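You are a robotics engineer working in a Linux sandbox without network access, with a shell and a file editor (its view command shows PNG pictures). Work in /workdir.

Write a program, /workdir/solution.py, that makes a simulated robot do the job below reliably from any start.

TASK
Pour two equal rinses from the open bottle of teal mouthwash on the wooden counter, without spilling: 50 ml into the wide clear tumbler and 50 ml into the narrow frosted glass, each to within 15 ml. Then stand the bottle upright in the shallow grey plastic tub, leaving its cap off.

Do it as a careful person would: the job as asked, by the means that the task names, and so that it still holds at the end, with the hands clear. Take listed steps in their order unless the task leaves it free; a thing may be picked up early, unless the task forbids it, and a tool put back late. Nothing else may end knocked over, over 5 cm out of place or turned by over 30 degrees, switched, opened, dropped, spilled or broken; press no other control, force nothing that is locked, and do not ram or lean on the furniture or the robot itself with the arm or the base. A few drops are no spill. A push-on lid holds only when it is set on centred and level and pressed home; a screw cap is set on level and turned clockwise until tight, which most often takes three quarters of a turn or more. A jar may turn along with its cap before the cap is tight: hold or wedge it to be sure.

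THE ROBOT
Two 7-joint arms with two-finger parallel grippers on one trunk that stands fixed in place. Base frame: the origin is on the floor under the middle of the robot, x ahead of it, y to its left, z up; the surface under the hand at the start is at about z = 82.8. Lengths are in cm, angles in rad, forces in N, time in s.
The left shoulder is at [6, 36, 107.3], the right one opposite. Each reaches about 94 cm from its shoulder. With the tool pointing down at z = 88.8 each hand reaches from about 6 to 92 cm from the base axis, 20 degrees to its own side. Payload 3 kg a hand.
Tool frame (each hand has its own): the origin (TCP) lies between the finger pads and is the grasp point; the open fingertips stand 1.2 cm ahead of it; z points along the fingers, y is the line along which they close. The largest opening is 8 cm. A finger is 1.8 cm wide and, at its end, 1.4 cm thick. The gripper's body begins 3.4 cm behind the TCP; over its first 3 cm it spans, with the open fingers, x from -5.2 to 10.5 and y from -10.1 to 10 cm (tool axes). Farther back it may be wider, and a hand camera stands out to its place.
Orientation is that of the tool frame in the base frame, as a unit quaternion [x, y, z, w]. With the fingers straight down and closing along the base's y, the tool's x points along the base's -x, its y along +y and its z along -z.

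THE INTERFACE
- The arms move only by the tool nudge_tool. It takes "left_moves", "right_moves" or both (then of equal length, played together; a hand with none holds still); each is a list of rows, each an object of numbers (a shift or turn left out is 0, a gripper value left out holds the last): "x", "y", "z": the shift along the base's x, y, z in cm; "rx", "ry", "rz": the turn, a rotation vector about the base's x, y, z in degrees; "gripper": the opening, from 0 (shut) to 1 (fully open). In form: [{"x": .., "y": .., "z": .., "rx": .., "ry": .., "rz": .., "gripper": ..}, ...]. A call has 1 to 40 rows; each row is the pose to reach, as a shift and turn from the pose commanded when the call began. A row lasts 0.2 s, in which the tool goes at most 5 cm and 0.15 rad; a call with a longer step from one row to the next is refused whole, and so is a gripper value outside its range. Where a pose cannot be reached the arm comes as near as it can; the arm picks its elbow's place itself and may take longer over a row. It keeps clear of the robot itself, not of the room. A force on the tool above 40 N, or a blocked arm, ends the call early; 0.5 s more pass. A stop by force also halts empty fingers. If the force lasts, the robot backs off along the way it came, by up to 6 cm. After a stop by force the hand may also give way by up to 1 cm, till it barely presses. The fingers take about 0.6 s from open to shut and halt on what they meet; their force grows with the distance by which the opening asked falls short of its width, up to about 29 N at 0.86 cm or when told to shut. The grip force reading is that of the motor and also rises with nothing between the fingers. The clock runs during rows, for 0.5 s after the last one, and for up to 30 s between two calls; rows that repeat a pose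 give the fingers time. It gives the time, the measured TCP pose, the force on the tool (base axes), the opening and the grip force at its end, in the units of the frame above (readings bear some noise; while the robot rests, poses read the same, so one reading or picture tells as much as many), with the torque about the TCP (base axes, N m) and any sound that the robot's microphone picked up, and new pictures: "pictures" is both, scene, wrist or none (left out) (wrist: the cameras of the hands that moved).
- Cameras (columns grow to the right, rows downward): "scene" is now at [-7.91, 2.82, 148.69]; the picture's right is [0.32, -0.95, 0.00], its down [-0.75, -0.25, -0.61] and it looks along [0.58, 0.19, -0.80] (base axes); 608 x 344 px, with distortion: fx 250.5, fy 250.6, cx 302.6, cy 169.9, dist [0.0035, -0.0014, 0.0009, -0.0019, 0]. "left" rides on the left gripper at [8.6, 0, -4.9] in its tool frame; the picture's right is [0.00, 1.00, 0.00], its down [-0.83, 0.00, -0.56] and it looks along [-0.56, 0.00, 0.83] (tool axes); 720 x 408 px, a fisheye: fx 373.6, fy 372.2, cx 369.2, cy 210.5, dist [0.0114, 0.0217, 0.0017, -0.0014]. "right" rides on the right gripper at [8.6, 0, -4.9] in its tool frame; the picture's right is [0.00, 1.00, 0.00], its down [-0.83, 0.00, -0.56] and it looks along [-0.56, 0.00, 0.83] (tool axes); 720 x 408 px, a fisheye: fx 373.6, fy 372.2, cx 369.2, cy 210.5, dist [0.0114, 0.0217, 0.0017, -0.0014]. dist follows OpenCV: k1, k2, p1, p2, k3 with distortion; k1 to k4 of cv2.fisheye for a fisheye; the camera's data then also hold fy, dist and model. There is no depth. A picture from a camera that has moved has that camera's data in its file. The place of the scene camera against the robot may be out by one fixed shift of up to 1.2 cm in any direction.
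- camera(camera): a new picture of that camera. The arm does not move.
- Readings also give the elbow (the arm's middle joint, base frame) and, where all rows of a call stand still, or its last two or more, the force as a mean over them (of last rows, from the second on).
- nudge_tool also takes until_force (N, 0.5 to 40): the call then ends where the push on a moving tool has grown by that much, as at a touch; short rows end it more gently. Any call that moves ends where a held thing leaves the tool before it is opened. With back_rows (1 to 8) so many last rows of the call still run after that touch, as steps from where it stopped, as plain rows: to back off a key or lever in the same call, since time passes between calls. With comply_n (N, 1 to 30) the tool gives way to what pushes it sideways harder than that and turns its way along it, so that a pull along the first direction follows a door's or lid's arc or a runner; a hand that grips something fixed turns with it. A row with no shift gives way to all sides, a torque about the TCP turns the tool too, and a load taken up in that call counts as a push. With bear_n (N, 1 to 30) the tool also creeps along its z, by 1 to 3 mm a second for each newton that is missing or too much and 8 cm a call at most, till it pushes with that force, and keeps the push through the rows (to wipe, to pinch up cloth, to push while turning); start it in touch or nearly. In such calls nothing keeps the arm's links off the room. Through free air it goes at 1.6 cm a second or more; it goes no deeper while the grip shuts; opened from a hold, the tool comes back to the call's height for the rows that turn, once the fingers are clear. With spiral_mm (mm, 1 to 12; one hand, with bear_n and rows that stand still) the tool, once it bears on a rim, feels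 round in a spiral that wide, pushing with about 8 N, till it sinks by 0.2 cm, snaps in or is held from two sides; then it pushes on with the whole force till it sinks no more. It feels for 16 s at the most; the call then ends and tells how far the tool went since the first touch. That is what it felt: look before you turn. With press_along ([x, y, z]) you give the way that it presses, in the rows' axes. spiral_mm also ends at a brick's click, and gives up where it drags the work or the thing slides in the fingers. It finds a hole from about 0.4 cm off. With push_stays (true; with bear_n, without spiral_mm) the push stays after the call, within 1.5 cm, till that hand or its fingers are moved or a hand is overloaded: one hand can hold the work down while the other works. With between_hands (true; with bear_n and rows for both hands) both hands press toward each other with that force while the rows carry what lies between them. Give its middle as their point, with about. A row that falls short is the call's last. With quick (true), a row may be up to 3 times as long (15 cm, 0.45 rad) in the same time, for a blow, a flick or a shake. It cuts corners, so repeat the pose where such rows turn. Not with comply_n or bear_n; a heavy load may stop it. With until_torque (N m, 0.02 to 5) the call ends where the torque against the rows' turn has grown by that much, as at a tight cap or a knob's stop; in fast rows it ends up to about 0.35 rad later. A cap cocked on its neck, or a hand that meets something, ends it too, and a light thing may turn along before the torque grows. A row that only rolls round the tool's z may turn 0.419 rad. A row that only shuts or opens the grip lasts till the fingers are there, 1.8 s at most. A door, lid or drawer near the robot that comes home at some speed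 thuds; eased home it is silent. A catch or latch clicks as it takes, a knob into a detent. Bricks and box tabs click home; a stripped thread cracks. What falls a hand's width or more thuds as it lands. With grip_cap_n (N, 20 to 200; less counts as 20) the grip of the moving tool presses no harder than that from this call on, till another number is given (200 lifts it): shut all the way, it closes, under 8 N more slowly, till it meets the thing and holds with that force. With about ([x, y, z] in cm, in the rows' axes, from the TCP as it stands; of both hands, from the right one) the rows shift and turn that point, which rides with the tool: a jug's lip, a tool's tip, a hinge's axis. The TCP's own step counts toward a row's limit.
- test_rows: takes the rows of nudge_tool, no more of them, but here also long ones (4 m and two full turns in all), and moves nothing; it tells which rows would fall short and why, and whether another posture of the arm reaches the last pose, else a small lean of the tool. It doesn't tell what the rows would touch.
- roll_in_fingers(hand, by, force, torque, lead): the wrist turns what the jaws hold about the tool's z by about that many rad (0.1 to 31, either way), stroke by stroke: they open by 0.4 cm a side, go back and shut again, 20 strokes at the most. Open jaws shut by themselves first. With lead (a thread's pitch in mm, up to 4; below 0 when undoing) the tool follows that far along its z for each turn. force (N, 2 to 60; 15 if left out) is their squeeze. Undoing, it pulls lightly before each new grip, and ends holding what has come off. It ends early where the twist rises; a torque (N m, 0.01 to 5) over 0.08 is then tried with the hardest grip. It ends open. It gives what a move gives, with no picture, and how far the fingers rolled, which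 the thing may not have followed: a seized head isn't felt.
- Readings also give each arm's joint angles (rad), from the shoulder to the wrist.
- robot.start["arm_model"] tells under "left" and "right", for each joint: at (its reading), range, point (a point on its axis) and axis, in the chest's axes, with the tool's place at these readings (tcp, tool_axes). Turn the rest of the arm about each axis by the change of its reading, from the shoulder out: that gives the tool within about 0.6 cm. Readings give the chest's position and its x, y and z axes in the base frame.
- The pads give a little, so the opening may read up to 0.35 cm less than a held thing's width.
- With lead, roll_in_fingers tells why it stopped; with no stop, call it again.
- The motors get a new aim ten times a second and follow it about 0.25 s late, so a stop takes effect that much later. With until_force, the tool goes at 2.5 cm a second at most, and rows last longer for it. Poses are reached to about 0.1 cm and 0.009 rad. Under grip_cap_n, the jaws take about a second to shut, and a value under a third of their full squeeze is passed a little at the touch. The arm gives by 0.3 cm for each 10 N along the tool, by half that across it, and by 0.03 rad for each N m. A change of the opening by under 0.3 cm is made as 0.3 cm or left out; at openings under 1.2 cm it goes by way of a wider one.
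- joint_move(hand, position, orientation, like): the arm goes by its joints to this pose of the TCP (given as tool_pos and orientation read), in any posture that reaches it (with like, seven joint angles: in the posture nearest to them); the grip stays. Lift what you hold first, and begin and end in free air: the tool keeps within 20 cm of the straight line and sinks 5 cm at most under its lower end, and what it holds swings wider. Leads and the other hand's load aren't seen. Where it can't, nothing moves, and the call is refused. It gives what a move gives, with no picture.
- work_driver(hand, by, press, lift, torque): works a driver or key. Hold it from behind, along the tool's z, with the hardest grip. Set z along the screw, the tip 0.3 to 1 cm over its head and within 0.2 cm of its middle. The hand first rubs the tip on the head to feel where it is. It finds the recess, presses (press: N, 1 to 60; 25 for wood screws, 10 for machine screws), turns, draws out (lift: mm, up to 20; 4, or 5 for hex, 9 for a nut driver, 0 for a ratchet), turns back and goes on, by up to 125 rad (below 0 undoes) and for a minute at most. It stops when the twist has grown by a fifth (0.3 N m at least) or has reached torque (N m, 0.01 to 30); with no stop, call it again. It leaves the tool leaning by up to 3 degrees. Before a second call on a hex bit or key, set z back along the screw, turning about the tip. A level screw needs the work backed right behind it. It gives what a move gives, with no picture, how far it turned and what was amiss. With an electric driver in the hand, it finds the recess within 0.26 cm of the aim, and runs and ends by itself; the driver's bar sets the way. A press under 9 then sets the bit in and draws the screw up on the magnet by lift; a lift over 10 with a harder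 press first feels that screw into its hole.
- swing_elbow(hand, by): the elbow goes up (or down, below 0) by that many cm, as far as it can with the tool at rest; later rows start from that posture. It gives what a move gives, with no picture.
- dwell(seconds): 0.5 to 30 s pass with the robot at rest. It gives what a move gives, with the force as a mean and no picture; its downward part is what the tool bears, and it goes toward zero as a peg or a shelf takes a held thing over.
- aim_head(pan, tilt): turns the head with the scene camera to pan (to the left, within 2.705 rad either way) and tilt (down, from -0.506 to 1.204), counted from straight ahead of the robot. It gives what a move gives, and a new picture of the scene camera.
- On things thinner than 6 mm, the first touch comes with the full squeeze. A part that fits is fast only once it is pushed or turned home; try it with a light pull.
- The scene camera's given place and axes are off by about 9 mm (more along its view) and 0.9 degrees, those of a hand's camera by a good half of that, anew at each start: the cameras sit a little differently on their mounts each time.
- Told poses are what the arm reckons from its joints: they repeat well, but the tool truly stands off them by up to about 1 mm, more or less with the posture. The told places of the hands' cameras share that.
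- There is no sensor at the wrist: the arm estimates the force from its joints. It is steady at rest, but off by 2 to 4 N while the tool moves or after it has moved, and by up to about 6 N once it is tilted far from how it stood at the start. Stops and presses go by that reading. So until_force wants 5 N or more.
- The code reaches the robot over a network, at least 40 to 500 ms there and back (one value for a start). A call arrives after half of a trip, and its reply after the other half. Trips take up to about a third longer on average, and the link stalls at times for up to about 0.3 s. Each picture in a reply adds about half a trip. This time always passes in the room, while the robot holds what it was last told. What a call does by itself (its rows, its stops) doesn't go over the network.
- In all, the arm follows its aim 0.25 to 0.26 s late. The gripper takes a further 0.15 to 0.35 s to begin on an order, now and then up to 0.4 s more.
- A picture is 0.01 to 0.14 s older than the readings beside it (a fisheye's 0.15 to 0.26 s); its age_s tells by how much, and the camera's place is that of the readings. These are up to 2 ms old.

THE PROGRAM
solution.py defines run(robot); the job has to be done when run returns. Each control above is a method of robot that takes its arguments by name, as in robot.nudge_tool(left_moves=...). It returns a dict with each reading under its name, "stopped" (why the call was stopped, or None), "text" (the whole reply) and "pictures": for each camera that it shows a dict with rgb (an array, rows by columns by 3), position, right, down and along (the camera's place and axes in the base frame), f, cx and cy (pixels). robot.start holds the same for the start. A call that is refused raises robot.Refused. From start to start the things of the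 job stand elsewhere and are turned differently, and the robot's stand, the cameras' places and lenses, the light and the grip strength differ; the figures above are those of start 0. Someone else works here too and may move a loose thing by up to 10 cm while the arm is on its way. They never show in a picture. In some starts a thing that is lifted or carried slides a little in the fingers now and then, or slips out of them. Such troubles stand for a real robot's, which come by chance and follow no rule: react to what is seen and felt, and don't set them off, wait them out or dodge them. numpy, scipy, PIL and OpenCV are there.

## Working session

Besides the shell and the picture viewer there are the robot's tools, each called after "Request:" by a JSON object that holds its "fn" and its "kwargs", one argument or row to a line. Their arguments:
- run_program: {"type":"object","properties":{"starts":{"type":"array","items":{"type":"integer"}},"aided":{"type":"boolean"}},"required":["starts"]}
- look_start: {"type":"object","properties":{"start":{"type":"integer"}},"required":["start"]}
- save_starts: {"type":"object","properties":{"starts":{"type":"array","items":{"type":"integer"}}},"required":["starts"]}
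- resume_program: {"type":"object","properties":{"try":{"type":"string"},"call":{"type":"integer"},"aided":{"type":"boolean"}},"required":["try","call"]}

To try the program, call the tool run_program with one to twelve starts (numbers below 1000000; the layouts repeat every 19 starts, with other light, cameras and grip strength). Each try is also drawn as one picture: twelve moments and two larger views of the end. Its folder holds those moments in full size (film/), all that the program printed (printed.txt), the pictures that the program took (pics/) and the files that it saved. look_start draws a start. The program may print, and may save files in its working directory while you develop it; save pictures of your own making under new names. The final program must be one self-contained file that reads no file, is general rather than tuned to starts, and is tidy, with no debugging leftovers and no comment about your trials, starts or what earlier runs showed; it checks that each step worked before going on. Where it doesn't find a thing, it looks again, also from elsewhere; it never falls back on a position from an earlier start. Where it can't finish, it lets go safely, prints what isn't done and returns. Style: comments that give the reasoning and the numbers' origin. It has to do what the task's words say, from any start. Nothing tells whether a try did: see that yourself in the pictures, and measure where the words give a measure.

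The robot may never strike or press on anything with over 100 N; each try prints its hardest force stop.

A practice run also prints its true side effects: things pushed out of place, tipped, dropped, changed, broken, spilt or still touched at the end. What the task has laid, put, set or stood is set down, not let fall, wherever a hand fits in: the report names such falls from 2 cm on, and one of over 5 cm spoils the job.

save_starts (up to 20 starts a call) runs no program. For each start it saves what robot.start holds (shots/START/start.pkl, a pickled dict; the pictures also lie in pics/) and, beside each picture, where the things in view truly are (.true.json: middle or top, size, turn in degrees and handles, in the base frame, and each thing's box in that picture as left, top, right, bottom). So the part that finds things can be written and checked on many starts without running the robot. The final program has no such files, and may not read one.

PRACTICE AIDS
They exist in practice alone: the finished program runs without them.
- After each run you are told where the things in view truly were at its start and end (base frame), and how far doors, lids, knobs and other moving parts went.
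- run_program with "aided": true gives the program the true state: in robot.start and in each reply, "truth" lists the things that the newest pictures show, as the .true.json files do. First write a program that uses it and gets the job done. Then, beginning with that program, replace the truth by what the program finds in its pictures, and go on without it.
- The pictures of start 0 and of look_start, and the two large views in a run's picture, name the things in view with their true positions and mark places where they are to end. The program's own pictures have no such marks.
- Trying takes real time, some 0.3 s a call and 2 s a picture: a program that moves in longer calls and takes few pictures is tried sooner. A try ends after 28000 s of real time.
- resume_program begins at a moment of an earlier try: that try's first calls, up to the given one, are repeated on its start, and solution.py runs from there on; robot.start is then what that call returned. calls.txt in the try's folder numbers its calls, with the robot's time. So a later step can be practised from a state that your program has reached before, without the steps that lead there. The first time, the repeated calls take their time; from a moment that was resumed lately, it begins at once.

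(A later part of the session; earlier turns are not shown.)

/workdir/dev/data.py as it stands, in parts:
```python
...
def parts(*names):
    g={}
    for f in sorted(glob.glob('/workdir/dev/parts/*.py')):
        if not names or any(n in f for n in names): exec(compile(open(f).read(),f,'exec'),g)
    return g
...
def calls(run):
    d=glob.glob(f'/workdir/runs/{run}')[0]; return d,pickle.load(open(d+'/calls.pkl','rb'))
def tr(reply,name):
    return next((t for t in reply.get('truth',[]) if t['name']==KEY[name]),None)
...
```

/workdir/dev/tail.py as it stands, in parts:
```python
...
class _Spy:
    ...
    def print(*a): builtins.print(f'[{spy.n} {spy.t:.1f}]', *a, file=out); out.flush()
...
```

View /workdir/runs/018_start3803/film.png

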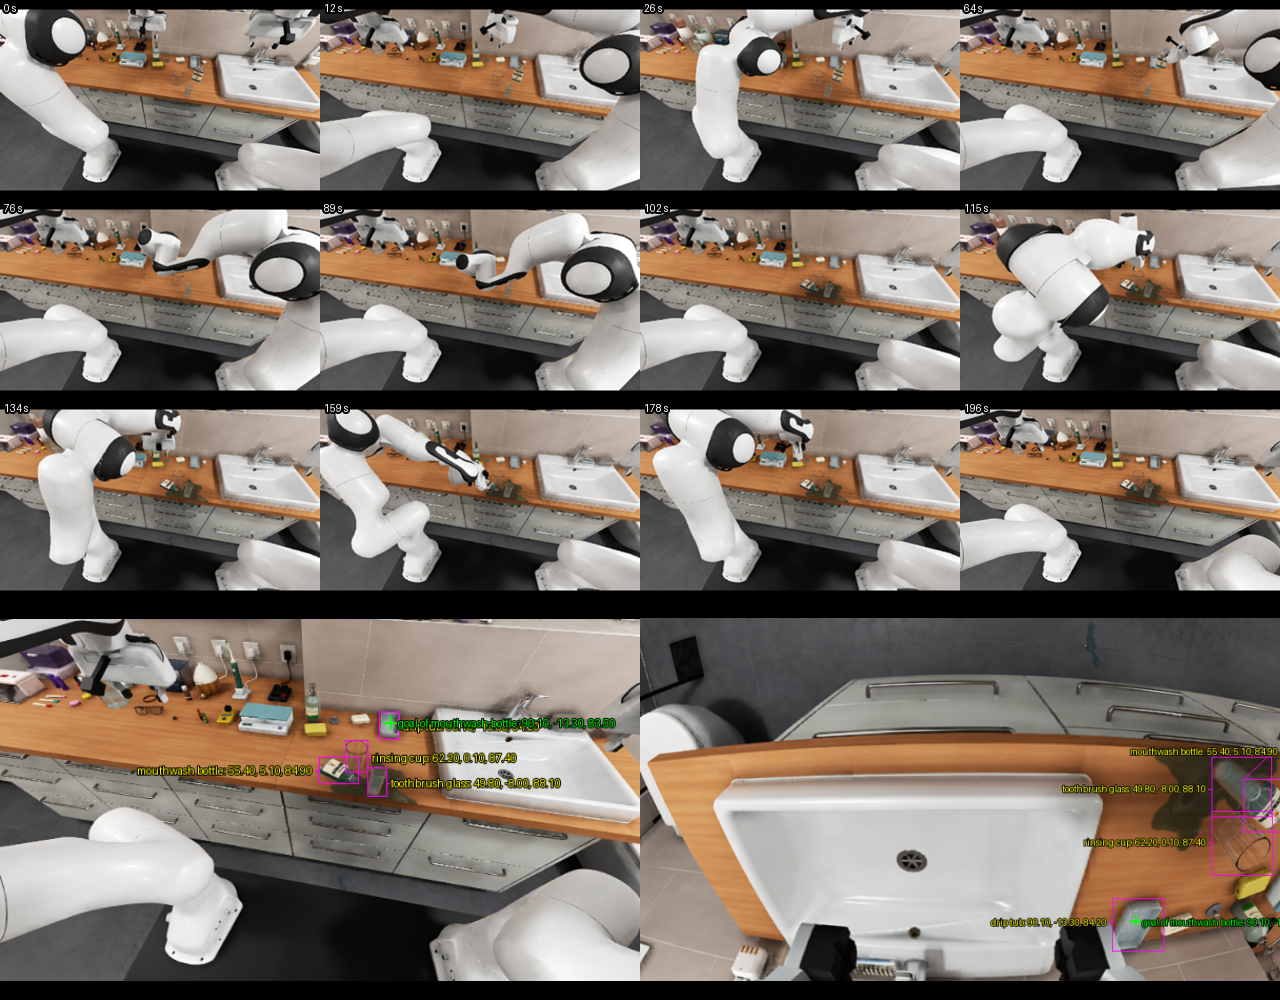

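```bash
cd /workdir/dev; cat parts/70_job.py
```

```text
# ---------------------------------------------------------------------------- the job

def parking(hand, pitch=90.0):
    """Out to the side and 37 cm over the counter, where the arm is in no one's way."""
    return pose((38, 52 * SIDE[hand], 120), tool_axes(180.0, pitch))


def survey_poses(hand):
    """Four views from 35 cm over the counter.  The wrist turns by 135 degrees between them,
    which sets the errors of the camera's mount apart from those of the things' places."""
    s = SIDE[hand]
    return [pose((x, s * y - 4, z), tool_axes(180.0 + s * swing, pitch))
            for x, y, z, swing, pitch in ((67, 18, 119, -85, 82), (54, 17, 116, -35, 82),
                                          (49, 0, 121, 0, 85), (58, -8, 117, 50, 82))]


class Hold:
    """The bottle in a hand, meant for these steps.  first and seen are its slides from the place
    that this style of grip gives it, as the hand's camera saw them at first and last."""

    def __init__(self, hand, style, steps, seen):
        self.hand, self.style, self.steps = hand, style, steps
        self.first = self.seen = seen
        self.first_grip = self.grip()
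        self.out_of_sight = False

    def grip(self):
        """The tool's pose in the bottle's frame.  At first the bottle stood centred between the
        pads, so only the shift along its wide side was real, and the rest is the camera's error."""
        return np.linalg.inv(displaced(np.eye(4), self.seen - self.first * [0, 1, 1, 1])) @ GRIPS[self.style]

    def slid(self):
        return norm(place_of(self.grip()) - place_of(self.first_grip))

    def spent(self):
        """Whether a pour has to be broken off.  After sliding by 3 cm the pads are all but off
        the flat faces; half of that is kept for the way to a new grip."""
        return self.slid() > 1.4 or self.out_of_sight

    def worn(self):
        """Whether the grip is half spent, and so unfit to begin a pour."""
        return self.slid() > 0.7 or self.out_of_sight

    def track(self, view, tool):
        """Follow the bottle's slides.  It mostly sits still, so another place, anywhere on its way down
        and out of the fingers, has to match clearly better."""
        bottle = tool @ np.linalg.inv(GRIPS[self.style])
        seen, score = fit_collar(view, bottle, self.seen, (-0.12, 0.12), (-0.12, 0.12), (-0.15, 0.15))
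        anywhere = np.r_[self.first[:3], self.seen[3]]
        other, rival = fit_collar(view, bottle, anywhere, (-1.2, 2.7), (-0.3, 0.3), (-6.0, 0.45))
        if rival > score + 0.15:
            seen, score = other, rival
        if score > 0.39:
            self.seen = fit_lean(view, bottle, seen)
        elif self.seen[3] < self.first[3] - 3:
            # The weight of a tipped bottle swings its neck back; from about 14 degrees on, that takes
            # the collar out of the picture.  Without such a lean it is only hidden for the moment.
            self.out_of_sight = True


class Job:
    def __init__(self, robot):
        self.arms = Arms(robot)
        self.todo = [*RINSES, 'tub']
        self.poured = dict.fromkeys(RINSES, 0.0)
        self.room = self.hold = self.filled = None
        self.marks = {}             # how well each (hand, style of grip, step) can be done
        self.mishaps = Counter()    # how often each (hand, style of grip) and each rinse has gone wrong
        self.tried = None           # the last (hand, style of grip) that was tried
        self.half_hidden = set()    # things that a picture missed, though a search found them unmoved

    # ------------------------------------------------------------------------ going places

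    def limb(self, hand):
        return Limb(hand, self.arms.opening(hand), None if hand in self.free_hands() else self.hold.grip())

    def balls(self, hand):
        return self.limb(hand).balls(self.arms.tool(hand))

    def travel(self, hand, goal, then=(), rest=0):
        """Go to the goal through free air, if the arm can also go on from there through the
        poses in then, and back.  Returns whether it went."""
        onward = [through(goal, [*then, *then[-2::-1], goal], spin=16.0)] if len(then) else []
        for path in routes(self.room, self.limb(hand), self.arms.tool(hand), goal, self.balls(OTHER[hand])):
            if self.arms.reaches(hand, np.concatenate([path] + onward)):
                self.arms.follow(hand, path, rest)
                return True
        return False

    def park(self, hand):
        if norm(place_of(self.arms.tool(hand)) - place_of(parking(hand))) < 2:
            return
        for _ in range(3):
            if self.travel(hand, parking(hand, 90.0 if hand in self.free_hands() else 70.0)):
                return
            self.arms.move(hand, [shifted(self.arms.tool(hand), 5 * UP)])
        raise Setback(f'the {hand} arm finds no way out')

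    # ------------------------------------------------------------------------ looking

    def tour(self):
        """Pictures of the whole counter, from both hands in turn."""
        views = []
        for hand in ('right', 'left'):
            for tool in survey_poses(hand):
                self.arms.move(hand, [tool], rest=1)
                views.append(self.arms.look(hand))
            self.arms.move(hand, [parking(hand)])
        return views

    def closer_views(self, name):
        """Up to four pictures of where a thing is thought to be, from well apart, by the free hands."""
        views, seen_from = [], []
        for hand in self.free_hands():
            others = self.balls(OTHER[hand])
            for _, tool in viewpoints(self.room, hand, name, 50, others, others)[:150]:
                fresh = all(norm(place_of(tool) - place) > 16 for place in seen_from)
                if len(views) < 4 and fresh and self.travel(hand, tool, rest=1):
                    views.append(self.arms.look(hand))
                    seen_from.append(place_of(tool))
            self.park(hand)
        return views

    def survey(self):
        """Find the things, the room and the cameras' true mounts, and see how full the bottle is."""
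        views = [self.arms.view(hand) for hand in SIDE]
        self.arms.move('left', [parking('left')])
        views += self.tour()
        calibrate(views, search_counter(views, 1.2)[0], self.arms.mounts)
        for attempt in range(3):
            things, scores = search_counter(views, 0.3)
            calibrate(views, things, self.arms.mounts)
            self.room = Room(views, things)
            weakest = min(scores, key=scores.get)
            if scores[weakest] > 0.55:
                break
            if attempt == 2:
                raise Unfinished(f'the {weakest} was not found')
            views += self.closer_views(weakest)
        yaw, level = read_bottle(views, things['bottle'].place)
        things['bottle'] = things['bottle']._replace(yaw=yaw)
        self.filled = (level - FLASK_FLOOR) * FLASK_SECTION

    def find_again(self, name):
        """Look for a thing up to 13 cm from where it was; returns whether it was found."""
        things = self.room.things
        for _ in range(2):
            views = self.closer_views(name)
            thing, score = search_near(views, name, things[name], 13) if views else (None, 0)
            if score > 0.3:
                things[name] = thing._replace(yaw=read_bottle(views, thing.place)[0]) if name == 'bottle' else thing
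                self.marks.clear()
            if score > 0.5:
                return True
        return False

    def locate(self, name, view):
        """Make sure that a thing still stands where it did, and correct its place.  The picture is
        from just over it and places it to 0.2 cm.  Part of a rim may be hidden, but not of the collar."""
        thing = self.room.things[name]
        place, score = sight(view, name, thing, 2.0)
        if score > (0.6 if name == 'bottle' else 0.4) and norm(place - thing.place) < 1.3:
            self.room.things[name] = Thing(place, fit_yaw(view, place) if name == 'bottle' else thing.yaw)
        elif name not in self.half_hidden:
            raise Missing(name)

    def track(self, view=None):
        """See how the bottle sits in the fingers; returns the picture."""
        hand = self.hold.hand
        if self.arms.opening(hand) < 1.0:
            raise Missing('bottle', 'in the fingers any more')
        view = view or self.arms.look(hand)
        self.hold.track(view, self.arms.tool(hand))
        return view

    def held_bottle(self):
        return self.arms.tool(self.hold.hand) @ np.linalg.inv(self.hold.grip())

    # ------------------------------------------------------------------------ choosing hands

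    def content(self):
        return self.filled - sum(self.poured.values())

    def remains(self, name):
        """What the bottle is to keep after the rinse in this glass."""
        return self.filled - RINSE * (RINSES.index(name) + 1)

    def ways(self, hand, grip, step):
        if step == 'tub':
            return tub_stands(self.room, hand, grip)
        return pours(self.room, hand, grip, step, self.remains(step))

    def prospects(self):
        """For each hand and style of grip, the steps that it does well from now on without a
        new grip, and a mark for them.  Well is a mark of 1.2, or as good as any other's."""
        options = list(itertools.product(SIDE, range(len(GRIPS))))
        for (hand, style), step in itertools.product(options, self.todo):
            if (hand, style, step) not in self.marks:
                ways = self.ways(hand, GRIPS[style], step)
                self.marks[hand, style, step] = ways[0][0] if ways else -np.inf
        best = {step: max(self.marks[(*option, step)] for option in options) for step in self.todo}
        if best[self.todo[0]] == -np.inf:
            raise Unfinished(f'neither arm reaches the {self.todo[0]}')
        prospects = {}
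        for option in options:
            marks = {step: self.marks[(*option, step)] for step in self.todo}
            steps = list(itertools.takewhile(lambda step: marks[step] > min(1.2, best[step] - 0.25), self.todo))
            # The less steep grip lies deeper on the flask, so it wins a tie.
            worth = sum(1 + marks[step] / 4 for step in steps) - 0.2 * option[1] - 2 * self.mishaps[option]
            prospects[option] = steps, worth
        return prospects

    # ------------------------------------------------------------------------ taking and setting down

    def take(self):
        """Take the bottle with the hand and grip that get farthest, and lift it."""
        bottle = self.room.things['bottle']
        ends = pose(bottle.place, about(2, bottle.yaw + np.array([0.0, 180.0])))
        options = []
        for (hand, style), (steps, worth) in self.prospects().items():
            for mark, end in ranked(rate_stands(self.room, hand, GRIPS[style], ends), ends):
                # A cramped way to the bottle, with a mark under 1.4, soon costs more than a new grip.
                options.append((worth + 2.5 * min(mark, 1.4) + mark / 4, hand, style, steps, end))
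        for _, hand, style, steps, end in sorted(options, key=lambda option: -option[0]):
            self.tried = hand, style
            self.park(OTHER[hand])
            if abs(self.arms.opening(hand) - OPEN) > 0.3:
                self.arms.set_fingers(hand, OPEN)
            grip = GRIPS[style]
            if self.travel(hand, end @ shifted(grip, BACK_OFF), [end @ grip, end @ shifted(grip, LIFT)], rest=1):
                return self.grasp(hand, style, steps, end)
        raise Unfinished('neither hand can get at the bottle')

    def grasp(self, hand, style, steps, bottle):
        """From over the mouth, close on the bottle and lift it, gently at first.  If it turns out to
        stand over 10 degrees askew, the hand's way was checked for the wrong yaw, and nothing is done."""
        arms, grip = self.arms, GRIPS[style]
        self.locate('bottle', arms.look(hand))
        seen = self.room.things['bottle']
        swing = wrap(seen.yaw - azimuth_of(bottle[:3, 0]), 180)
        if abs(swing) > 10:
            return
        bottle = pose(seen.place, about(2, swing) @ axes_of(bottle))
        arms.move(hand, [bottle @ shifted(grip, share * BACK_OFF) for share in (0.85, 0)], step=1.5)
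        arms.set_fingers(hand, 0)
        view, held = arms.look(hand), arms.tool(hand) @ np.linalg.inv(grip)
        seen, score = fit_collar(view, held, np.zeros(4), (-0.9, 0.9), (-0.3, 0.3), (-0.4, 0.7))
        # The pads give, so the opening reads up to 0.35 cm less than the flask's thickness.
        if abs(arms.opening(hand) - (HELD - 0.15)) > 0.4 or score < 0.35 or abs(seen[0]) > 0.8:
            self.let_go(hand, bottle @ shifted(grip, BACK_OFF))
            raise Setback('the fingers did not close on the bottle\'s flat faces')
        self.hold = Hold(hand, style, steps, fit_lean(view, held, seen))
        arms.follow(hand, shifted(arms.tool(hand), np.multiply.outer([0.04, 0.12, 0.25, 0.45, 0.7, 1], LIFT)))

    def let_go(self, hand, clear):
        """Open the fingers and draw them off the standing bottle, to the pose clear."""
        self.hold = None
        self.arms.set_fingers(hand, OPEN)
        self.arms.move(hand, [clear], step=1.5, rest=1)

    def set_down(self, bottle):
        """Lower the bottle from LIFT over this pose until it stands, let go, and see that it stands."""
        arms, hand = self.arms, self.hold.hand
        # It is felt down from above the tub's rim; the arm stops 0.25 s late, so it ends slowly.
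        self.track()
        arms.move(hand, [shifted(bottle, height * UP) @ self.hold.grip() for height in (11, 3.8)], step=3.0)
        self.track()
        for height, step in ((0.7, 0.5), (-1.8, 0.2), (-1.8, 0.2)):
            met = arms.feel(hand, shifted(bottle, height * UP) @ self.hold.grip(), step)
            self.track()
            foot = place_of(self.held_bottle()) - place_of(bottle)
            # A touch between the tub's rim and its floor may be a drift of the force.  If it lasts,
            # it is the floor, met by the edge of a leaning bottle.
            if met and not 0.7 < foot[2] < 1.6:
                break
        if not met or foot[2] > 1.6:
            arms.move(hand, [shifted(arms.tool(hand), LIFT - foot[2] * UP)], step=3.0)
            raise Setback('the bottle met something on its way down' if met else 'the bottle met no floor')
        self.room.things['bottle'] = Thing(np.r_[(place_of(bottle) + foot)[:2], TOP], azimuth_of(bottle[:3, 0]))
        self.let_go(hand, shifted(arms.tool(hand), axes_of(bottle) @ BACK_OFF))
        self.locate('bottle', arms.look(hand))

    def go_over(self, stands):
        """Carry the bottle to LIFT over the first of these poses that the arm reaches; returns it."""
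        grip = self.hold.grip()
        for _, bottle in stands[:6]:
            then = [bottle @ grip, bottle @ shifted(grip, BACK_OFF)]
            if self.travel(self.hold.hand, shifted(bottle, LIFT) @ grip, then):
                return bottle
        return None

    def stand_aside(self, takers):
        """Stand the bottle on free wood, where one of the takers (hand, style, worth) can get at it."""
        hand, grip = self.hold.hand, self.hold.grip()
        self.park(OTHER[hand])
        now = self.arms.tool(hand)
        spots = self.room.free_spots()
        spot, yaw = grid(range(len(spots)), range(0, 360, 15))
        bottles = pose(spots[spot.astype(int)], about(2, yaw))
        # A near place is preferred, the more so if the bottle has slid; a cm counts like two degrees.
        effort = norm(place_of(bottles) - place_of(now)) + np.abs(wrap(yaw - yaw_and_lean(now)[0])) / 2
        marks = rate_stands(self.room, hand, grip, bottles) - effort * (1 + 3 * self.hold.slid()) / 150
        best = np.argsort(-marks)[:400]
        bottles, marks = bottles[best], marks[best]
        if takers:
            ends = [bottles, bottles @ pose(0 * UP, about(2, 180.0))]
            marks = marks + np.max([rate_stands(self.room, taker, GRIPS[style], end) + worth
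                                    for taker, style, worth in takers for end in ends], 0)
        bottle = self.go_over(ranked(marks, bottles))
        if bottle is None:
            raise Setback('no place was reached to stand the bottle')
        self.set_down(bottle)

    # ------------------------------------------------------------------------ the steps

    def pour_plans(self, name):
        """Ways to pour with this hold, by how well they can be done and watched: each with the
        holding hand's poses, and with poses from which the other hand's camera sees the glass."""
        hand, grip = self.hold.hand, self.hold.grip()
        limb, plans = self.limb(hand), []
        for mark, way in self.ways(hand, grip, name)[:12]:
            tools = way.sweep(self.room, grip, self.remains(name))
            options = viewpoints(self.room, OTHER[hand], name, 30, limb.balls(tools), limb.balls(tools[-5:]))
            if options:
                plans.append((mark + 0.7 * options[0][0], way, tools, [tool for _, tool in options[:12]]))
        return [plan[1:] for plan in sorted(plans, key=lambda plan: -plan[0])]

    def pour(self, name):
        """Work on a glass's rinse; returns False if this hold cannot get at it."""
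        hand, watcher = self.hold.hand, OTHER[self.hold.hand]
        self.park(watcher)
        for way, tools, lookouts in self.pour_plans(name):
            if self.travel(hand, tools[0], tools[1:], rest=1):
                self.locate(name, self.track())
                if self.hold.worn():
                    return True
                if any(self.travel(watcher, tool) for tool in lookouts):
                    self.fill(way)
                    return True
        return False

    def fill(self, way):
        """Pour, and top up, until the glass holds its rinse or the bottle needs a new grip."""
        arms, name, hand = self.arms, way.name, self.hold.hand
        self.locate(name, self.track())
        try:
            # The gauge's first picture is taken 12 degrees short of the flow, with the hand's shadow in place.
            arms.follow(hand, self.tipping(way, tilt_for(self.content(), way.roll) - 12))
            gauge = Gauge(name, self.room.things[name].place, arms.look(OTHER[hand]), self.poured[name])
            for _ in range(3):
                self.track()
                if self.hold.spent():
                    return
                self.dose(way, gauge)
                print(f'The {name} holds {self.poured[name]:.0f} ml.')
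                # A top-up brings about 10 ml, so it is worth it only if 7 ml are missing.
                if self.poured[name] > RINSE - 7:
                    self.todo.remove(name)
                    return
            # The glass's place or the bottle's tilt must be wrong: a search and a new grip set both right.
            self.hold.steps = []
            self.mishaps[name] += 1
            raise (Setback if self.mishaps[name] < 3 else Unfinished)(f'the {name} does not fill up to a rinse')
        finally:
            arms.follow(hand, self.tipping(way, ENTRY_TILT))

    def tipping(self, way, tilt, spin=8.0):
        """The holding hand's path to this tilt, with the lip over the glass all the way."""
        tilts = tilts_between(tilt_of(self.held_bottle()), tilt, 0.9 * spin)[1:]
        return through(self.arms.tool(self.hold.hand), way.tools(self.room, self.hold.grip(), tilts), spin=spin)

    def dose(self, way, gauge):
        """Tip the bottle bit by bit, by what the other hand's camera reads in the glass.  The flow
        dies away in about 2 s at each tilt, so the glass is bound for what it holds plus 2 s of the
        present flow.  That is kept a fifth over what was missing: safe however late a reply comes,
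        and brisk to the end, for a trickle may drip beside the glass."""
        arms, name, hand = self.arms, way.name, self.hold.hand
        content, missing = self.content(), RINSE - self.poured[name]
        onset, enough = (tilt_for(content - out, way.roll) for out in (0, missing))
        per_degree = 20 / (tilt_for(content - 20, way.roll) - onset)
        # The stream starts about 3 degrees past the reckoned onset, which is sure to 3 degrees.
        tilt = onset - 3
        times, levels = [arms.reading['time_s']], [self.poured[name]]
        for _ in range(30):
            own, watching = arms.follow_in_view(hand, self.tipping(way, tilt, 3.0))
            self.poured[name] = max(gauge.read(watching), levels[-1])
            times.append(arms.reading['time_s'])
            levels.append(self.poured[name])
            flow = np.polyfit(times[-3:], levels[-3:], 1)[0]
            # Stop now if that comes nearer to a rinse than after another round.  What runs out
            # until the bottle is tipped back is about half of what a round brings.  Too little
            # can be topped up and too much cannot, so a round counts as the larger of two guesses.
            if levels[-1] + max(flow * (times[-1] - times[-2]), levels[-1] - levels[-2]) > RINSE:
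                break
            self.track(own)
            short = RINSE + missing / 5 - levels[-1] - 2 * flow
            # Half of the correction in each round damps the gauge's noise.  If the tilt gets 10 degrees
            # past what should do, the bottle is tipped back and the glass is read at rest.
            tilt = tilt_of(self.held_bottle()) + np.clip(0.5 * short / per_degree, -2, 2)
            if tilt > enough + 10 or self.hold.spent():
                break
        arms.follow(hand, self.tipping(way, tilt - 12), rest=3)
        self.poured[name] = gauge.read(arms.look(OTHER[hand]))

    def put_in_tub(self):
        """Stand the bottle in the tub; returns False if this hold cannot get at it."""
        hand, grip = self.hold.hand, self.hold.grip()
        self.park(OTHER[hand])
        # Right over the tub the bottle would hide it, so the hand first looks from beside or behind it.
        looks = [(shifted(bottle, LIFT + axes_of(bottle) @ aside) @ grip, bottle)
                 for _, bottle in self.ways(hand, grip, 'tub')[:3] for aside in ((0, 14, 0), (0, -14, 0), (-17, 0, 0))]
        here = place_of(self.arms.tool(hand))
        for tool, bottle in sorted(looks, key=lambda l: norm(place_of(l[0]) - here) - 20 * posture(hand, l[0])[0]):
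            if self.travel(hand, tool, [shifted(bottle, LIFT) @ grip, bottle @ grip], rest=1):
                self.locate('tub', self.track())
                break
        bottle = self.go_over(self.ways(hand, self.hold.grip(), 'tub'))
        if bottle is None:
            return False
        self.set_down(bottle)
        self.locate('tub', self.arms.look(hand))
        return True

    def advance(self):
        """Do the next thing that brings the job on."""
        if not self.hold:
            # A standing bottle whose middle is 1.5 cm within the tub's rim can only be in the tub.
            things = self.room.things
            if self.todo == ['tub'] and gap_to('tub', things['tub'], things['bottle'].place + UP) < -1.5:
                self.todo.clear()
            else:
                self.take()
            return
        self.track()
        hold, step = self.hold, self.todo[0]
        # The way into the tub is no longer than that to a new grip, but it needs the bottle's exact pose.
        if step not in hold.steps or (hold.out_of_sight if step == 'tub' else hold.worn()):
            self.stand_aside([(*option, worth) for option, (steps, worth) in self.prospects().items() if steps])
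        elif not (self.put_in_tub() if step == 'tub' else self.pour(step)):
            self.marks[hold.hand, hold.style, step] = -np.inf
            hold.steps = []

    def recover(self, setback):
        """Look for what was missed, or else for what the hand was bound for."""
        things, missed = self.room.things, isinstance(setback, Missing)
        name = setback.name if missed else self.todo[0] if self.hold else 'bottle'
        self.mishaps[self.tried] += not missed
        if self.hold and name == 'bottle':
            # A bottle that slipped as it was lifted stands right under the hand.
            hand, last, self.hold = self.hold.hand, self.held_bottle(), None
            things[name] = Thing(np.r_[place_of(last)[:2], TOP], 0.0)
            self.arms.set_fingers(hand, OPEN)
            return self.locate(name, self.arms.look(hand))
        if self.hold and self.hold.spent():
            # A search takes longer than such a grip may last.
            self.stand_aside([])
        for hand in sorted(SIDE, key=lambda hand: hand not in self.free_hands()):
            self.park(hand)
        before = things[name].place
        if not self.find_again(name) and missed:
            raise Unfinished(f'the {name} no longer stands where it was, and was not found near there')
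        if missed and name != 'bottle' and norm(things[name].place - before) < 0.7:
            self.half_hidden.add(name)

    def free_hands(self):
        return [hand for hand in SIDE if not (self.hold and self.hold.hand == hand)]

    def work(self):
        """The job takes five to ten advances; the limits only keep it from going on for ever."""
        self.survey()
        setbacks, pending = 0, None
        for _ in range(80):
            try:
                if pending:
                    self.recover(pending)
                pending = None
                self.advance()
            except Setback as setback:
                print(f'Setback: {setback}.')
                setbacks, pending = setbacks + 1, pending if isinstance(pending, Missing) else setback
            if not self.todo or setbacks > 15:
                break
        if self.todo:
            raise Unfinished('there were too many setbacks')

    def leave(self):
        """Stand the bottle somewhere if it is still held, and take the hands away."""
        for _ in range(3 if self.room else 0):
            try:
                if self.hold:
                    self.stand_aside([])
                for hand in SIDE:
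                    self.park(hand)
                return
            except Setback as setback:
                print(f'Setback: {setback}.')
                self.hold = None if isinstance(setback, Missing) else self.hold


def run(robot):
    job = Job(robot)
    try:
        job.work()
    except (Unfinished, Setback) as reason:
        print(f'Stopped: {reason}.')
    finally:
        job.leave()
    for step in job.todo:
        print('Not done: ' + ('the bottle is not in the tub.' if step == 'tub' else f'the rinse in the {step}.'))
    for name in RINSES:
        if job.poured[name] > RINSE + 15:
            print(f'Not done right: the {name} holds too much.')
```

```bash
cd /workdir/dev; cat t58.py; cat t19.py; python - <<'E'
import pickle, numpy as np
np.set_printoptions(precision=2,suppress=True,linewidth=200)
c=pickle.load(open('/workdir/runs/018_start3803/calls.pkl','rb'))
print(type(c),len(c))
x=c[53]
print(type(x), x.keys() if hasattr(x,'keys') else [type(i) for i in x])
E
```

```text
from data import *
G=parts(); globals().update(G)
d,L=calls(sys.argv[1]); lo,hi=map(int,sys.argv[2:4])
for n,k,kw,r,st,who in L:
    if lo<=n<=hi:
        b=tr(r,'bottle')
        print(n,k,who[:4],kw,r.get('time_s'),r.get('left_tool_pos'),r.get('left_orientation'),r.get('left_gripper_width'),r.get('left_grasp_force'),r.get('left_force'),b and (b['centre'],b['tilt']))
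        if r.get('stopped'): print(r['text'][:1500])
from data import *
G=parts(); globals().update(G)
d,L=calls(sys.argv[1]); lo,hi=map(int,sys.argv[2:4])
for i,(n,k,kw,r,st,who) in enumerate(L[:-1]):
    if not lo<=n<=hi or k=='test_rows': continue
    nx=L[i+1][4]; hold=nx['hold']; b=tr(r,'bottle')
    if not hold or not b: continue
    h=hold['hand']; tool=nx['tools'][h]
    if k=='nudge_tool': tool=pose(r[h+'_tool_pos'],Rotation.from_quat(r[h+'_orientation']).as_matrix())
    else: tool=st['tools'][h]
    B=tool@np.linalg.inv(hold['grip']); B0=tool@np.linalg.inv(GRIPS[hold['style']])
    print(n,k[:5],who[1:3],r.get('time_s'),'true mid',((b['centre']-place_of(tool))@axes_of(tool)).round(2),'est',((carry(B,7.3*UP[None])[0]-place_of(tool))@axes_of(tool)).round(2),'tilt true',b['tilt'],'est %.1f nominal %.1f'%tuple(np.degrees(np.arccos([B[2,2],B0[2,2]]))),r.get(h+'_gripper_width'),r.get(h+'_grasp_force'))
<class 'list'> 107
<class 'tuple'> [<class 'int'>, <class 'str'>, <class 'dict'>, <class 'dict'>, <class 'dict'>, <class 'list'>]
```

```bash
cd /workdir/dev; cat parts/60_drive.py; cat parts/10_head.py
```

```text
# ---------------------------------------------------------------------------- driving

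class Arms:
    """The robot's controls, in terms of poses."""

    def __init__(self, robot):
        self.robot, self.reading = robot, robot.start
        self.mounts = {hand: np.zeros(6) for hand in SIDE}

    def tool(self, hand):
        axes = Rotation.from_quat(self.reading[hand + '_orientation']).as_matrix()
        return pose(self.reading[hand + '_tool_pos'], axes)

    def opening(self, hand):
        return self.reading[hand + '_gripper_width']

    def view(self, hand):
        """The picture that came with the last reading."""
        return View(self.reading['pictures'][hand], self.mounts[hand])

    def look(self, hand):
        return View(self.robot.camera(camera=hand)['pictures'][hand], self.mounts[hand])

    def turns(self, hand, path):
        """The rotation vectors from the hand to each pose; they go on smoothly past half a turn."""
        q = Rotation.from_matrix(axes_of(path) @ axes_of(self.tool(hand)).T).as_quat()
        q *= np.cumprod(np.where(dot(q, np.vstack([[0, 0, 0, 1], q[:-1]])) < 0, -1, 1))[:, None]
        return 2 * np.degrees(np.arctan2(norm(q[:, :3]), q[:, 3]))[:, None] * unit(q[:, :3])

    def rows(self, hand, path):
        """Rows count from the commanded pose, which is the measured one to 0.1 cm."""
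        moves = np.column_stack([place_of(path) - place_of(self.tool(hand)), self.turns(hand, path)])
        return {hand + '_moves': [dict(zip(('x', 'y', 'z', 'rx', 'ry', 'rz'), row)) for row in moves.tolist()]}

    def reaches(self, hand, path):
        some = np.unique(np.linspace(len(path) - 1, 0, 40).round().astype(int))
        try:
            return 'every row is in reach' in self.robot.test_rows(**self.rows(hand, path[some]))['text']
        except self.robot.Refused:
            return False

    def nudge(self, **arguments):
        """One call; returns whether it ended at the touch that until_force asked for."""
        try:
            self.reading = self.robot.nudge_tool(**arguments)
        except self.robot.Refused as refusal:
            raise Setback(f'a move was refused ({refusal})') from refusal
        stopped = self.reading['stopped'] or ''
        if 'left the tool' in stopped:
            raise Missing('bottle', 'in the fingers any more')
        if stopped and 'until_force' not in arguments:
            raise Setback(f'an arm was {stopped}')
        return bool(stopped)

    def follow(self, hand, path, rest=0):
        """Go along the path, 0.2 s for each pose, and stay for rest rows at its end."""
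        ahead = np.concatenate([path] + [path[-1:]] * rest)
        while len(ahead):
            count = (norm(self.turns(hand, ahead[:40])) < 175).cumprod().sum()
            self.nudge(**self.rows(hand, ahead[:count]))
            error = np.linalg.inv(ahead[count - 1]) @ self.tool(hand)
            if norm(place_of(error)) > 1.0 or norm(turn_of(axes_of(error))) > 4:
                raise Setback(f'the {hand} arm fell short')
            ahead = ahead[count:]

    def move(self, hand, keys, rest=0, **pace):
        self.follow(hand, through(self.tool(hand), keys, **pace), rest)

    def follow_in_view(self, hand, path):
        """A short move that ends with a picture from each hand: (this hand's, the other's)."""
        self.nudge(**self.rows(hand, path), **{OTHER[hand] + '_moves': [{'x': 0.0}] * len(path)}, pictures='wrist')
        return self.view(hand), self.view(OTHER[hand])

    def feel(self, hand, goal, step):
        """Go toward the goal until the hand meets something; returns whether it did.
        The force reading drifts by up to 4 N on the move, so a touch is 8 N."""
        return self.nudge(**self.rows(hand, glide(self.tool(hand), goal, step)), until_force=8)

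    def set_fingers(self, hand, opening):
        self.nudge(**{hand + '_moves': [{'gripper': opening / 8}]})
"""Pour 50 ml of mouthwash into each of two glasses, then stand the bottle in the tub.

Both hand cameras first survey the counter; the rims that they see also correct the
cameras' mounts.  One hand then takes the flask by its flat faces and tips it forward in
small steps while the other hand's camera reads the level in the glass.  Where one grip or
one arm cannot do the next step, the bottle is stood on free wood and taken anew.

Lengths are in cm, volumes in ml, angles in degrees unless a name or comment says rad.
A pose is a 4 x 4 matrix; most functions take whole arrays of them.
"""
import itertools
from collections import Counter, namedtuple

import cv2
import numpy as np
from scipy import ndimage, optimize
from scipy.spatial.transform import Rotation

TOP = 82.8                      # height of the counter, from the robot's description
UP = np.array([0.0, 0.0, 1.0])
SIDE = {'left': 1, 'right': -1}
OTHER = {'left': 'right', 'right': 'left'}
COUNTER = (30, -55), (108, 45)  # the part of the counter that the hands can work on
RINSE = 50.0

# Sizes of the things, measured in rectified close-ups.  Heights count from the counter.
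# The flask's section is a superellipse of power 4; the rows are (height, half width), and
# its half thickness is FLASK_FLAT times its half width.  A round white collar rings the neck.
FLASK = np.array([(0.0, 3.6), (0.3, 3.8), (9.6, 3.8), (10.4, 3.55), (12.4, 1.4), (14.6, 1.4)])
FLASK_FLAT = 4.2 / 7.6
FLASK_WALL, FLASK_FLOOR = 0.12, 0.2
FLASK_SECTION = 27.3            # of its hollow, in square cm
COLLAR_HEIGHT = 12.55
TUB_FLOOR = 0.4
# Each thing as an obstacle: half length, half width, radius of its corners, height.
SOLIDS = {'tub': (8.0, 4.0, 1.0, 2.8), 'tumbler': (4.0, 4.0, 4.0, 9.2),
          'bottle': (3.8, 2.1, 1.5, 14.6), 'glass': (2.5, 2.5, 2.5, 10.5)}
# What is looked for in pictures: the height of each thing's rim and the radii of its edges.
RIMS = {'tub': (2.5, None), 'tumbler': (9.15, (3.7, 3.95)),
        'bottle': (COLLAR_HEIGHT, (1.34, 1.66)), 'glass': (10.5, (2.3, 2.5))}
# The hollow of each glass: height of its floor, radius there, growth of the radius per cm.
HOLLOWS = {'tumbler': (1.0, 3.28, 0.05), 'glass': (0.7, 1.92, 0.038)}

Thing = namedtuple('Thing', 'place yaw')


class Unfinished(Exception):
    """The job cannot go on; the text says why."""


class Setback(Exception):
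    """A step did not go as planned and has to be planned anew; the text says what was noticed."""


class Missing(Setback):
    """The named thing is not where it was."""

    def __init__(self, name, where='where it was'):
        super().__init__(f'the {name} is not {where}')
        self.name = name


# ---------------------------------------------------------------------------- geometry

def norm(v):
    return np.linalg.norm(v, axis=-1)


def unit(v):
    return v / (norm(v)[..., None] + 1e-12)


def dot(a, b):
    return (a * b).sum(-1)


def across(v, axis):
    """The part of v at right angles to the axis."""
    return v - axis * dot(v, axis)[..., None]


def heading(azimuth):
    a = np.radians(azimuth)
    return np.stack([np.cos(a), np.sin(a), 0 * a], -1)


def azimuth_of(v):
    return np.degrees(np.arctan2(v[..., 1], v[..., 0]))


def wrap(angle, period=360.0):
    return (angle + period / 2) % period - period / 2


def spaced(low, high, step):
    """Values from low to high, both included, about a step apart."""
    return np.linspace(low, high, round((high - low) / step) + 1)


def grid(*values):
    """All combinations of the values, as one flat array for each."""
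    return [v.ravel() for v in np.meshgrid(*(np.array(v, float) for v in values), indexing='ij')]


def turn(vector):
    """Rotation matrices of rotation vectors."""
    v = np.asarray(vector, float)
    return Rotation.from_rotvec(v.reshape(-1, 3), degrees=True).as_matrix().reshape(v.shape + (3,))


def turn_of(matrix):
    return Rotation.from_matrix(matrix).as_rotvec(degrees=True)


def about(axis, angle):
    """Rotation matrices about the y (1) or z (2) axis."""
    return turn(np.multiply.outer(angle, np.eye(3)[axis]))


def apply(matrix, points):
    """Turn the points (k, 3) by each of the matrices (..., 3, 3)."""
    return points @ np.swapaxes(matrix, -1, -2)


def pose(place, axes):
    out = np.zeros(np.broadcast_shapes(np.shape(place)[:-1], axes.shape[:-2]) + (4, 4))
    out[..., :3, :3], out[..., :3, 3], out[..., 3, 3] = axes, place, 1
    return out


def place_of(poses):
    return poses[..., :3, 3]


def axes_of(poses):
    return poses[..., :3, :3]


def tilt_of(body):
    return np.degrees(np.arccos(np.clip(body[2, 2], -1, 1)))


def shifted(poses, by):
    return pose(place_of(poses) + by, axes_of(poses))


def carry(poses, points):
    """Where the points (k, 3) of a body are in each of its poses."""
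    return apply(axes_of(poses), points) + place_of(poses)[..., None, :]


def standing(thing):
    return pose(thing.place, about(2, thing.yaw))


def tool_axes(azimuth, pitch):
    """Fingers that point to this azimuth, by pitch below the level, the camera over or ahead of them."""
    return about(2, azimuth) @ about(1, pitch) @ np.array([[0, 0, 1], [0, -1, 0], [1, 0, 0.0]])


def descend(misfit, first, steps, fine):
    """The nearest minimum of a function that has no usable slope."""
    simplex = np.array(first, float) + np.vstack([np.zeros(len(steps)), np.diag(steps)])
    options = dict(initial_simplex=simplex, xatol=fine, fatol=np.inf)
    return optimize.minimize(misfit, simplex[0], method='Nelder-Mead', options=options).x


def superellipse(half_x, half_y, power, count):
    """Points on such an outline in the plane z = 0, about evenly spaced, and their normals."""
    d = heading(np.arange(count) * 360.0 / count) * [half_x, half_y, 0]
    points = d / ((np.abs(d[:, :2] / [half_x, half_y]) ** power).sum(1) ** (1 / power))[:, None]
    normals = np.sign(points) * np.abs(points) ** (power - 1) / np.array([half_x, half_y, 1]) ** power
    return points, unit(normals)


def flask_ring(height, count=24, inset=0.0):
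    half = np.interp(height, *FLASK.T)
    return superellipse(half - inset, half * FLASK_FLAT - inset, 4, count)[0] + height * UP


def rim_outline(name, yaw=0.0):
    """Points on the edges of a thing's rim, about its middle, and their normals."""
    if name == 'tub':
        # A rounded rectangle, with a wall of 0.3 cm; the long side lies along yaw.
        edges = [superellipse(*(np.array(SOLIDS[name][:2]) - wall), 9, 200) for wall in (0.05, 0.35)]
    else:
        edges = [superellipse(r, r, 2, 96) for r in RIMS[name][1]]
    return tuple(apply(about(2, yaw), np.vstack(part)) for part in zip(*edges))


def corner(a, b):
    """Distance from a body, given the distances from two of its faces that meet at right angles."""
    return np.hypot(np.maximum(a, 0), np.maximum(b, 0)) + np.minimum(np.maximum(a, b), 0)


def gap_to(name, thing, points):
    """Distance of the points from a standing thing; below 0 inside it."""
    length, width, rounding, height = SOLIDS[name]
    local = np.abs((points - thing.place) @ about(2, thing.yaw))
    beside = corner(local[..., 0] - length + rounding, local[..., 1] - width + rounding) - rounding
    return corner(beside, points[..., 2] - TOP - height)
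```

```bash
cd /workdir/dev; cat > t66.py <<'E'
from data import *
G=parts(); globals().update(G)
d,L=calls(sys.argv[1]); lo,hi=map(int,sys.argv[2:4]); h=sys.argv[4]
for n,k,kw,r,st,who in L:
    if lo<=n<=hi and k!='test_rows':
        b=tr(r,'bottle')
        print(n,k[:5],who[:4],kw if k!='nudge_tool' else {a:(v if not isinstance(v,list) else (len(v))) for a,v in kw.items()},r.get('time_s'),r.get(h+'_tool_pos'),r.get(h+'_orientation'),r.get(h+'_gripper_width'),r.get(h+'_grasp_force'),r.get(h+'_force'),b and (b['centre'],b['tilt']))
        if r.get('stopped'): print('   ',r['text'][:400].replace('\n',' | '))
E
python t66.py 018_start3803 22 58 right | cut -c1-420; ls ../runs/018_start3803/pics | head -60
```

```text
22 nudge ['nudge', 'follow', 'travel', 'take'] {'right_moves': 17} 52.8 [66.77, -19.64, 98.55] [0.758, 0.53, 0.312, -0.219] 6.4 0.1 [-2.7, 2.3, -0.1] ([68.5, -15.1, 90.1], 0)
23 camer ['look', 'grasp', 'take', 'advance'] {'camera': 'right'} None None None None None None ([68.5, -15.1, 90.1], 0)
24 nudge ['nudge', 'follow', 'move', 'grasp'] {'right_moves': 6} 54.8 [68.14, -16.43, 91.34] [0.751, 0.537, 0.314, -0.219] 6.4 0.1 [-1.8, 2.6, -0.1] ([68.5, -15.1, 90.1], 0)
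25 nudge ['nudge', 'set_fingers', 'grasp', 'take'] {'right_moves': 1} 56.7 [68.13, -16.43, 91.35] [0.751, 0.538, 0.314, -0.218] 4.13 43.3 [-2.0, 1.9, 0.0] ([68.5, -15.1, 90.1], 0)
26 camer ['look', 'grasp', 'take', 'advance'] {'camera': 'right'} None None None None None None ([68.5, -15.1, 90.1], 0)
27 nudge ['nudge', 'follow', 'grasp', 'take'] {'right_moves': 6} 58.8 [68.13, -16.44, 104.26] [0.751, 0.538, 0.313, -0.22] 4.13 43.2 [-1.3, 1.5, -2.9] ([68.5, -15.1, 103.0], 0)
28 camer ['look', 'track', '_t', 'advance'] {'camera': 'right'} None None None None None None ([68.5, -15.2, 103.1], 0)
32 nudge ['nudge', 'follow', 'travel', 'pour'] {'right_moves': 23} 69.2 [60.36, -4.41, 105.09] [-0.508, 0.832, -0.114, -0.19] 4.14 42.5 [-1.1, -1.0, -3.6] ([60.0, -5.0, 102.4], 16)
33 nudge ['nudge', 'follow', 'travel', 'pour'] {'right_moves': 14} 72.6 [56.02, 2.39, 105.52] [0.976, -0.175, 0.125, 0.021] 4.14 43.2 [0.2, -1.1, -2.5] ([56.2, 2.4, 102.7], 27)
34 camer ['look', 'track', '_t', 'pour'] {'camera': 'right'} None None None None None None ([56.2, 2.4, 102.7], 27)
35 camer ['look', 'track', '_t', 'advance'] {'camera': 'right'} None None None None None None ([56.2, 2.4, 102.7], 27)
37 nudge ['nudge', 'follow', 'travel', 'go_over'] {'right_moves': 4} 75.6 [57.55, 11.67, 105.49] [0.932, -0.12, 0.34, 0.046] 4.14 42.7 [-0.4, -0.9, -3.3] ([58.8, 11.3, 103.1], 1)
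38 camer ['look', 'track', '_t', 'set_down'] {'camera': 'right'} None None None None None None ([58.8, 11.3, 103.0], 1)
39 nudge ['nudge', 'follow', 'move', 'set_down'] {'right_moves': 4} 77.5 [57.61, 11.61, 96.27] [0.931, -0.122, 0.342, 0.045] 4.08 42.6 [-1.0, -1.4, -2.4] ([59.1, 11.2, 93.6], 3)
40 camer ['look', 'track', '_t', 'set_down'] {'camera': 'right'} None None None None None None ([59.1, 11.2, 93.6], 3)
41 nudge ['nudge', 'feel', 'set_down', 'stand_aside'] {'right_moves': 6, 'until_force': 8} 79.8 [57.3, 11.7, 93.44] [0.926, -0.122, 0.355, 0.044] 4.08 43.3 [-1.1, -1.5, -1.6] ([58.9, 11.3, 90.8], 2)
42 camer ['look', 'track', '_t', 'set_down'] {'camera': 'right'} None None None None None None ([58.9, 11.3, 90.8], 2)
43 nudge ['nudge', 'feel', 'set_down', 'stand_aside'] {'right_moves': 13, 'until_force': 8} 82.5 [57.33, 11.79, 92.74] [0.923, -0.121, 0.361, 0.05] 4.08 43.3 [-0.8, -0.6, -2.1] ([58.9, 11.4, 90.1], 1)
    time_s: 82.5 | left_tool_pos: [38.16, 51.94, 120.06] | left_orientation: [0.001, 1.0, 0.001, 0.0] | left_force: [-0.9, 0.4, 1.7] | left_wrist_torque: [0.02, -0.03, 0.15] | left_gripper_width: 8.0 | left_grasp_force: 0.1 | left_joint angles: [0.305, -0.775, -0.538, 2.32, -0.368, 1.525, -0.082] | left_elbow: [-9.01, 45.2, 134.8] | right_tool_pos: [57.33, 11.79, 92.74] | right_orientation: [0.923, -0.121, 0.361, 0.0
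44 camer ['look', 'track', '_t', 'set_down'] {'camera': 'right'} None None None None None None ([58.9, 11.4, 90.1], 1)
45 nudge ['nudge', 'set_fingers', 'let_go', 'set_down'] {'right_moves': 1} 84.1 [57.32, 11.68, 92.73] [0.925, -0.122, 0.358, 0.047] 6.38 0.0 [-0.3, -1.6, -0.6] ([58.8, 11.3, 90.1], 0)
46 nudge ['nudge', 'follow', 'move', 'let_go'] {'right_moves': 7} 86.1 [54.09, 12.7, 100.06] [0.922, -0.121, 0.363, 0.048] 6.38 0.1 [0.1, -1.0, -1.9] ([58.8, 11.3, 90.1], 0)
47 camer ['look', 'set_down', 'stand_aside', 'advance'] {'camera': 'right'} None None None None None None ([58.8, 11.3, 90.1], 0)
49 nudge ['nudge', 'follow', 'travel', 'take'] {'right_moves': 9} 89.0 [54.25, 12.32, 98.57] [0.918, -0.104, 0.379, 0.047] 6.38 0.2 [-0.8, -1.0, -1.2] ([58.8, 11.3, 90.1], 0)
50 camer ['look', 'grasp', 'take', 'advance'] {'camera': 'right'} None None None None None None ([58.8, 11.3, 90.1], 0)
51 nudge ['nudge', 'follow', 'move', 'grasp'] {'right_moves': 6} 91.0 [57.59, 11.55, 91.32] [0.915, -0.121, 0.381, 0.049] 6.38 0.1 [-0.6, -0.5, -1.2] ([58.8, 11.3, 90.1], 0)
52 nudge ['nudge', 'set_fingers', 'grasp', 'take'] {'right_moves': 1} 92.7 [57.57, 11.56, 91.32] [0.915, -0.12, 0.381, 0.049] 4.13 42.7 [-0.3, -0.4, -1.3] ([58.8, 11.3, 90.1], 1)
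53 camer ['look', 'grasp', 'take', 'advance'] {'camera': 'right'} None None None None None None ([58.8, 11.3, 90.1], 1)
54 nudge ['nudge', 'follow', 'grasp', 'take'] {'right_moves': 6} 95.0 [57.6, 11.48, 104.31] [0.915, -0.121, 0.381, 0.049] 0.0 23.7 [0.5, -1.5, -1.1] ([55.4, 4.9, 85.2], 87)
    time_s: 95.0 | left_tool_pos: [38.16, 51.93, 120.06] | left_orientation: [0.001, 1.0, 0.001, 0.0] | left_force: [0.6, -0.1, 0.4] | left_wrist_torque: [-0.03, 0.12, 0.22] | left_gripper_width: 8.0 | left_grasp_force: 0.0 | left_joint angles: [0.305, -0.775, -0.538, 2.32, -0.368, 1.525, -0.082] | left_elbow: [-8.99, 45.1, 134.8] | right_tool_pos: [57.6, 11.48, 104.31] | right_orientation: [0.915, -0.121, 0.381, 0.0
55 nudge ['nudge', 'set_fingers', 'recover', '_r'] {'right_moves': 1} 96.4 [57.61, 11.48, 104.32] [0.915, -0.121, 0.381, 0.049] 6.4 0.0 [0.6, -1.6, -1.1] ([55.4, 5.1, 84.9], 90)
56 camer ['look', 'recover', '_r', 'work'] {'camera': 'right'} None None None None None None ([55.4, 5.1, 84.9], 90)
58 nudge ['nudge', 'follow', 'travel', 'park'] {'right_moves': 23} 102.0 [38.0, -52.02, 120.04] [0.002, 1.0, 0.003, 0.001] 6.4 0.1 [-0.8, 0.8, -0.7] ([55.4, 5.1, 84.9], 90)
000_left.json
000_left.png
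000_right.json
000_right.png
000_scene.json
000_scene.png
004_right.json
004_right.png
006_right.json
006_right.png
008_right.json
008_right.png
011_right.json
011_right.png
015_left.json
015_left.png
017_left.json
017_left.png
019_left.json
019_left.png
022_left.json
022_left.png
028_right.json
028_right.png
032_right.json
032_right.png
034_right.json
034_right.png
042_right.json
042_right.png
043_right.json
043_right.png
047_right.json
047_right.png
049_right.json
049_right.png
051_right.json
051_right.png
054_right.json
054_right.png
057_right.json
057_right.png
061_right.json
061_right.png
064_right.json
064_right.png
068_right.json
068_right.png
076_left.json
076_left.png
081_left.json
081_left.png
085_left.json
085_left.png
092_left.json
092_left.png
097_left.json
097_left.png
101_left.json
101_left.png
```

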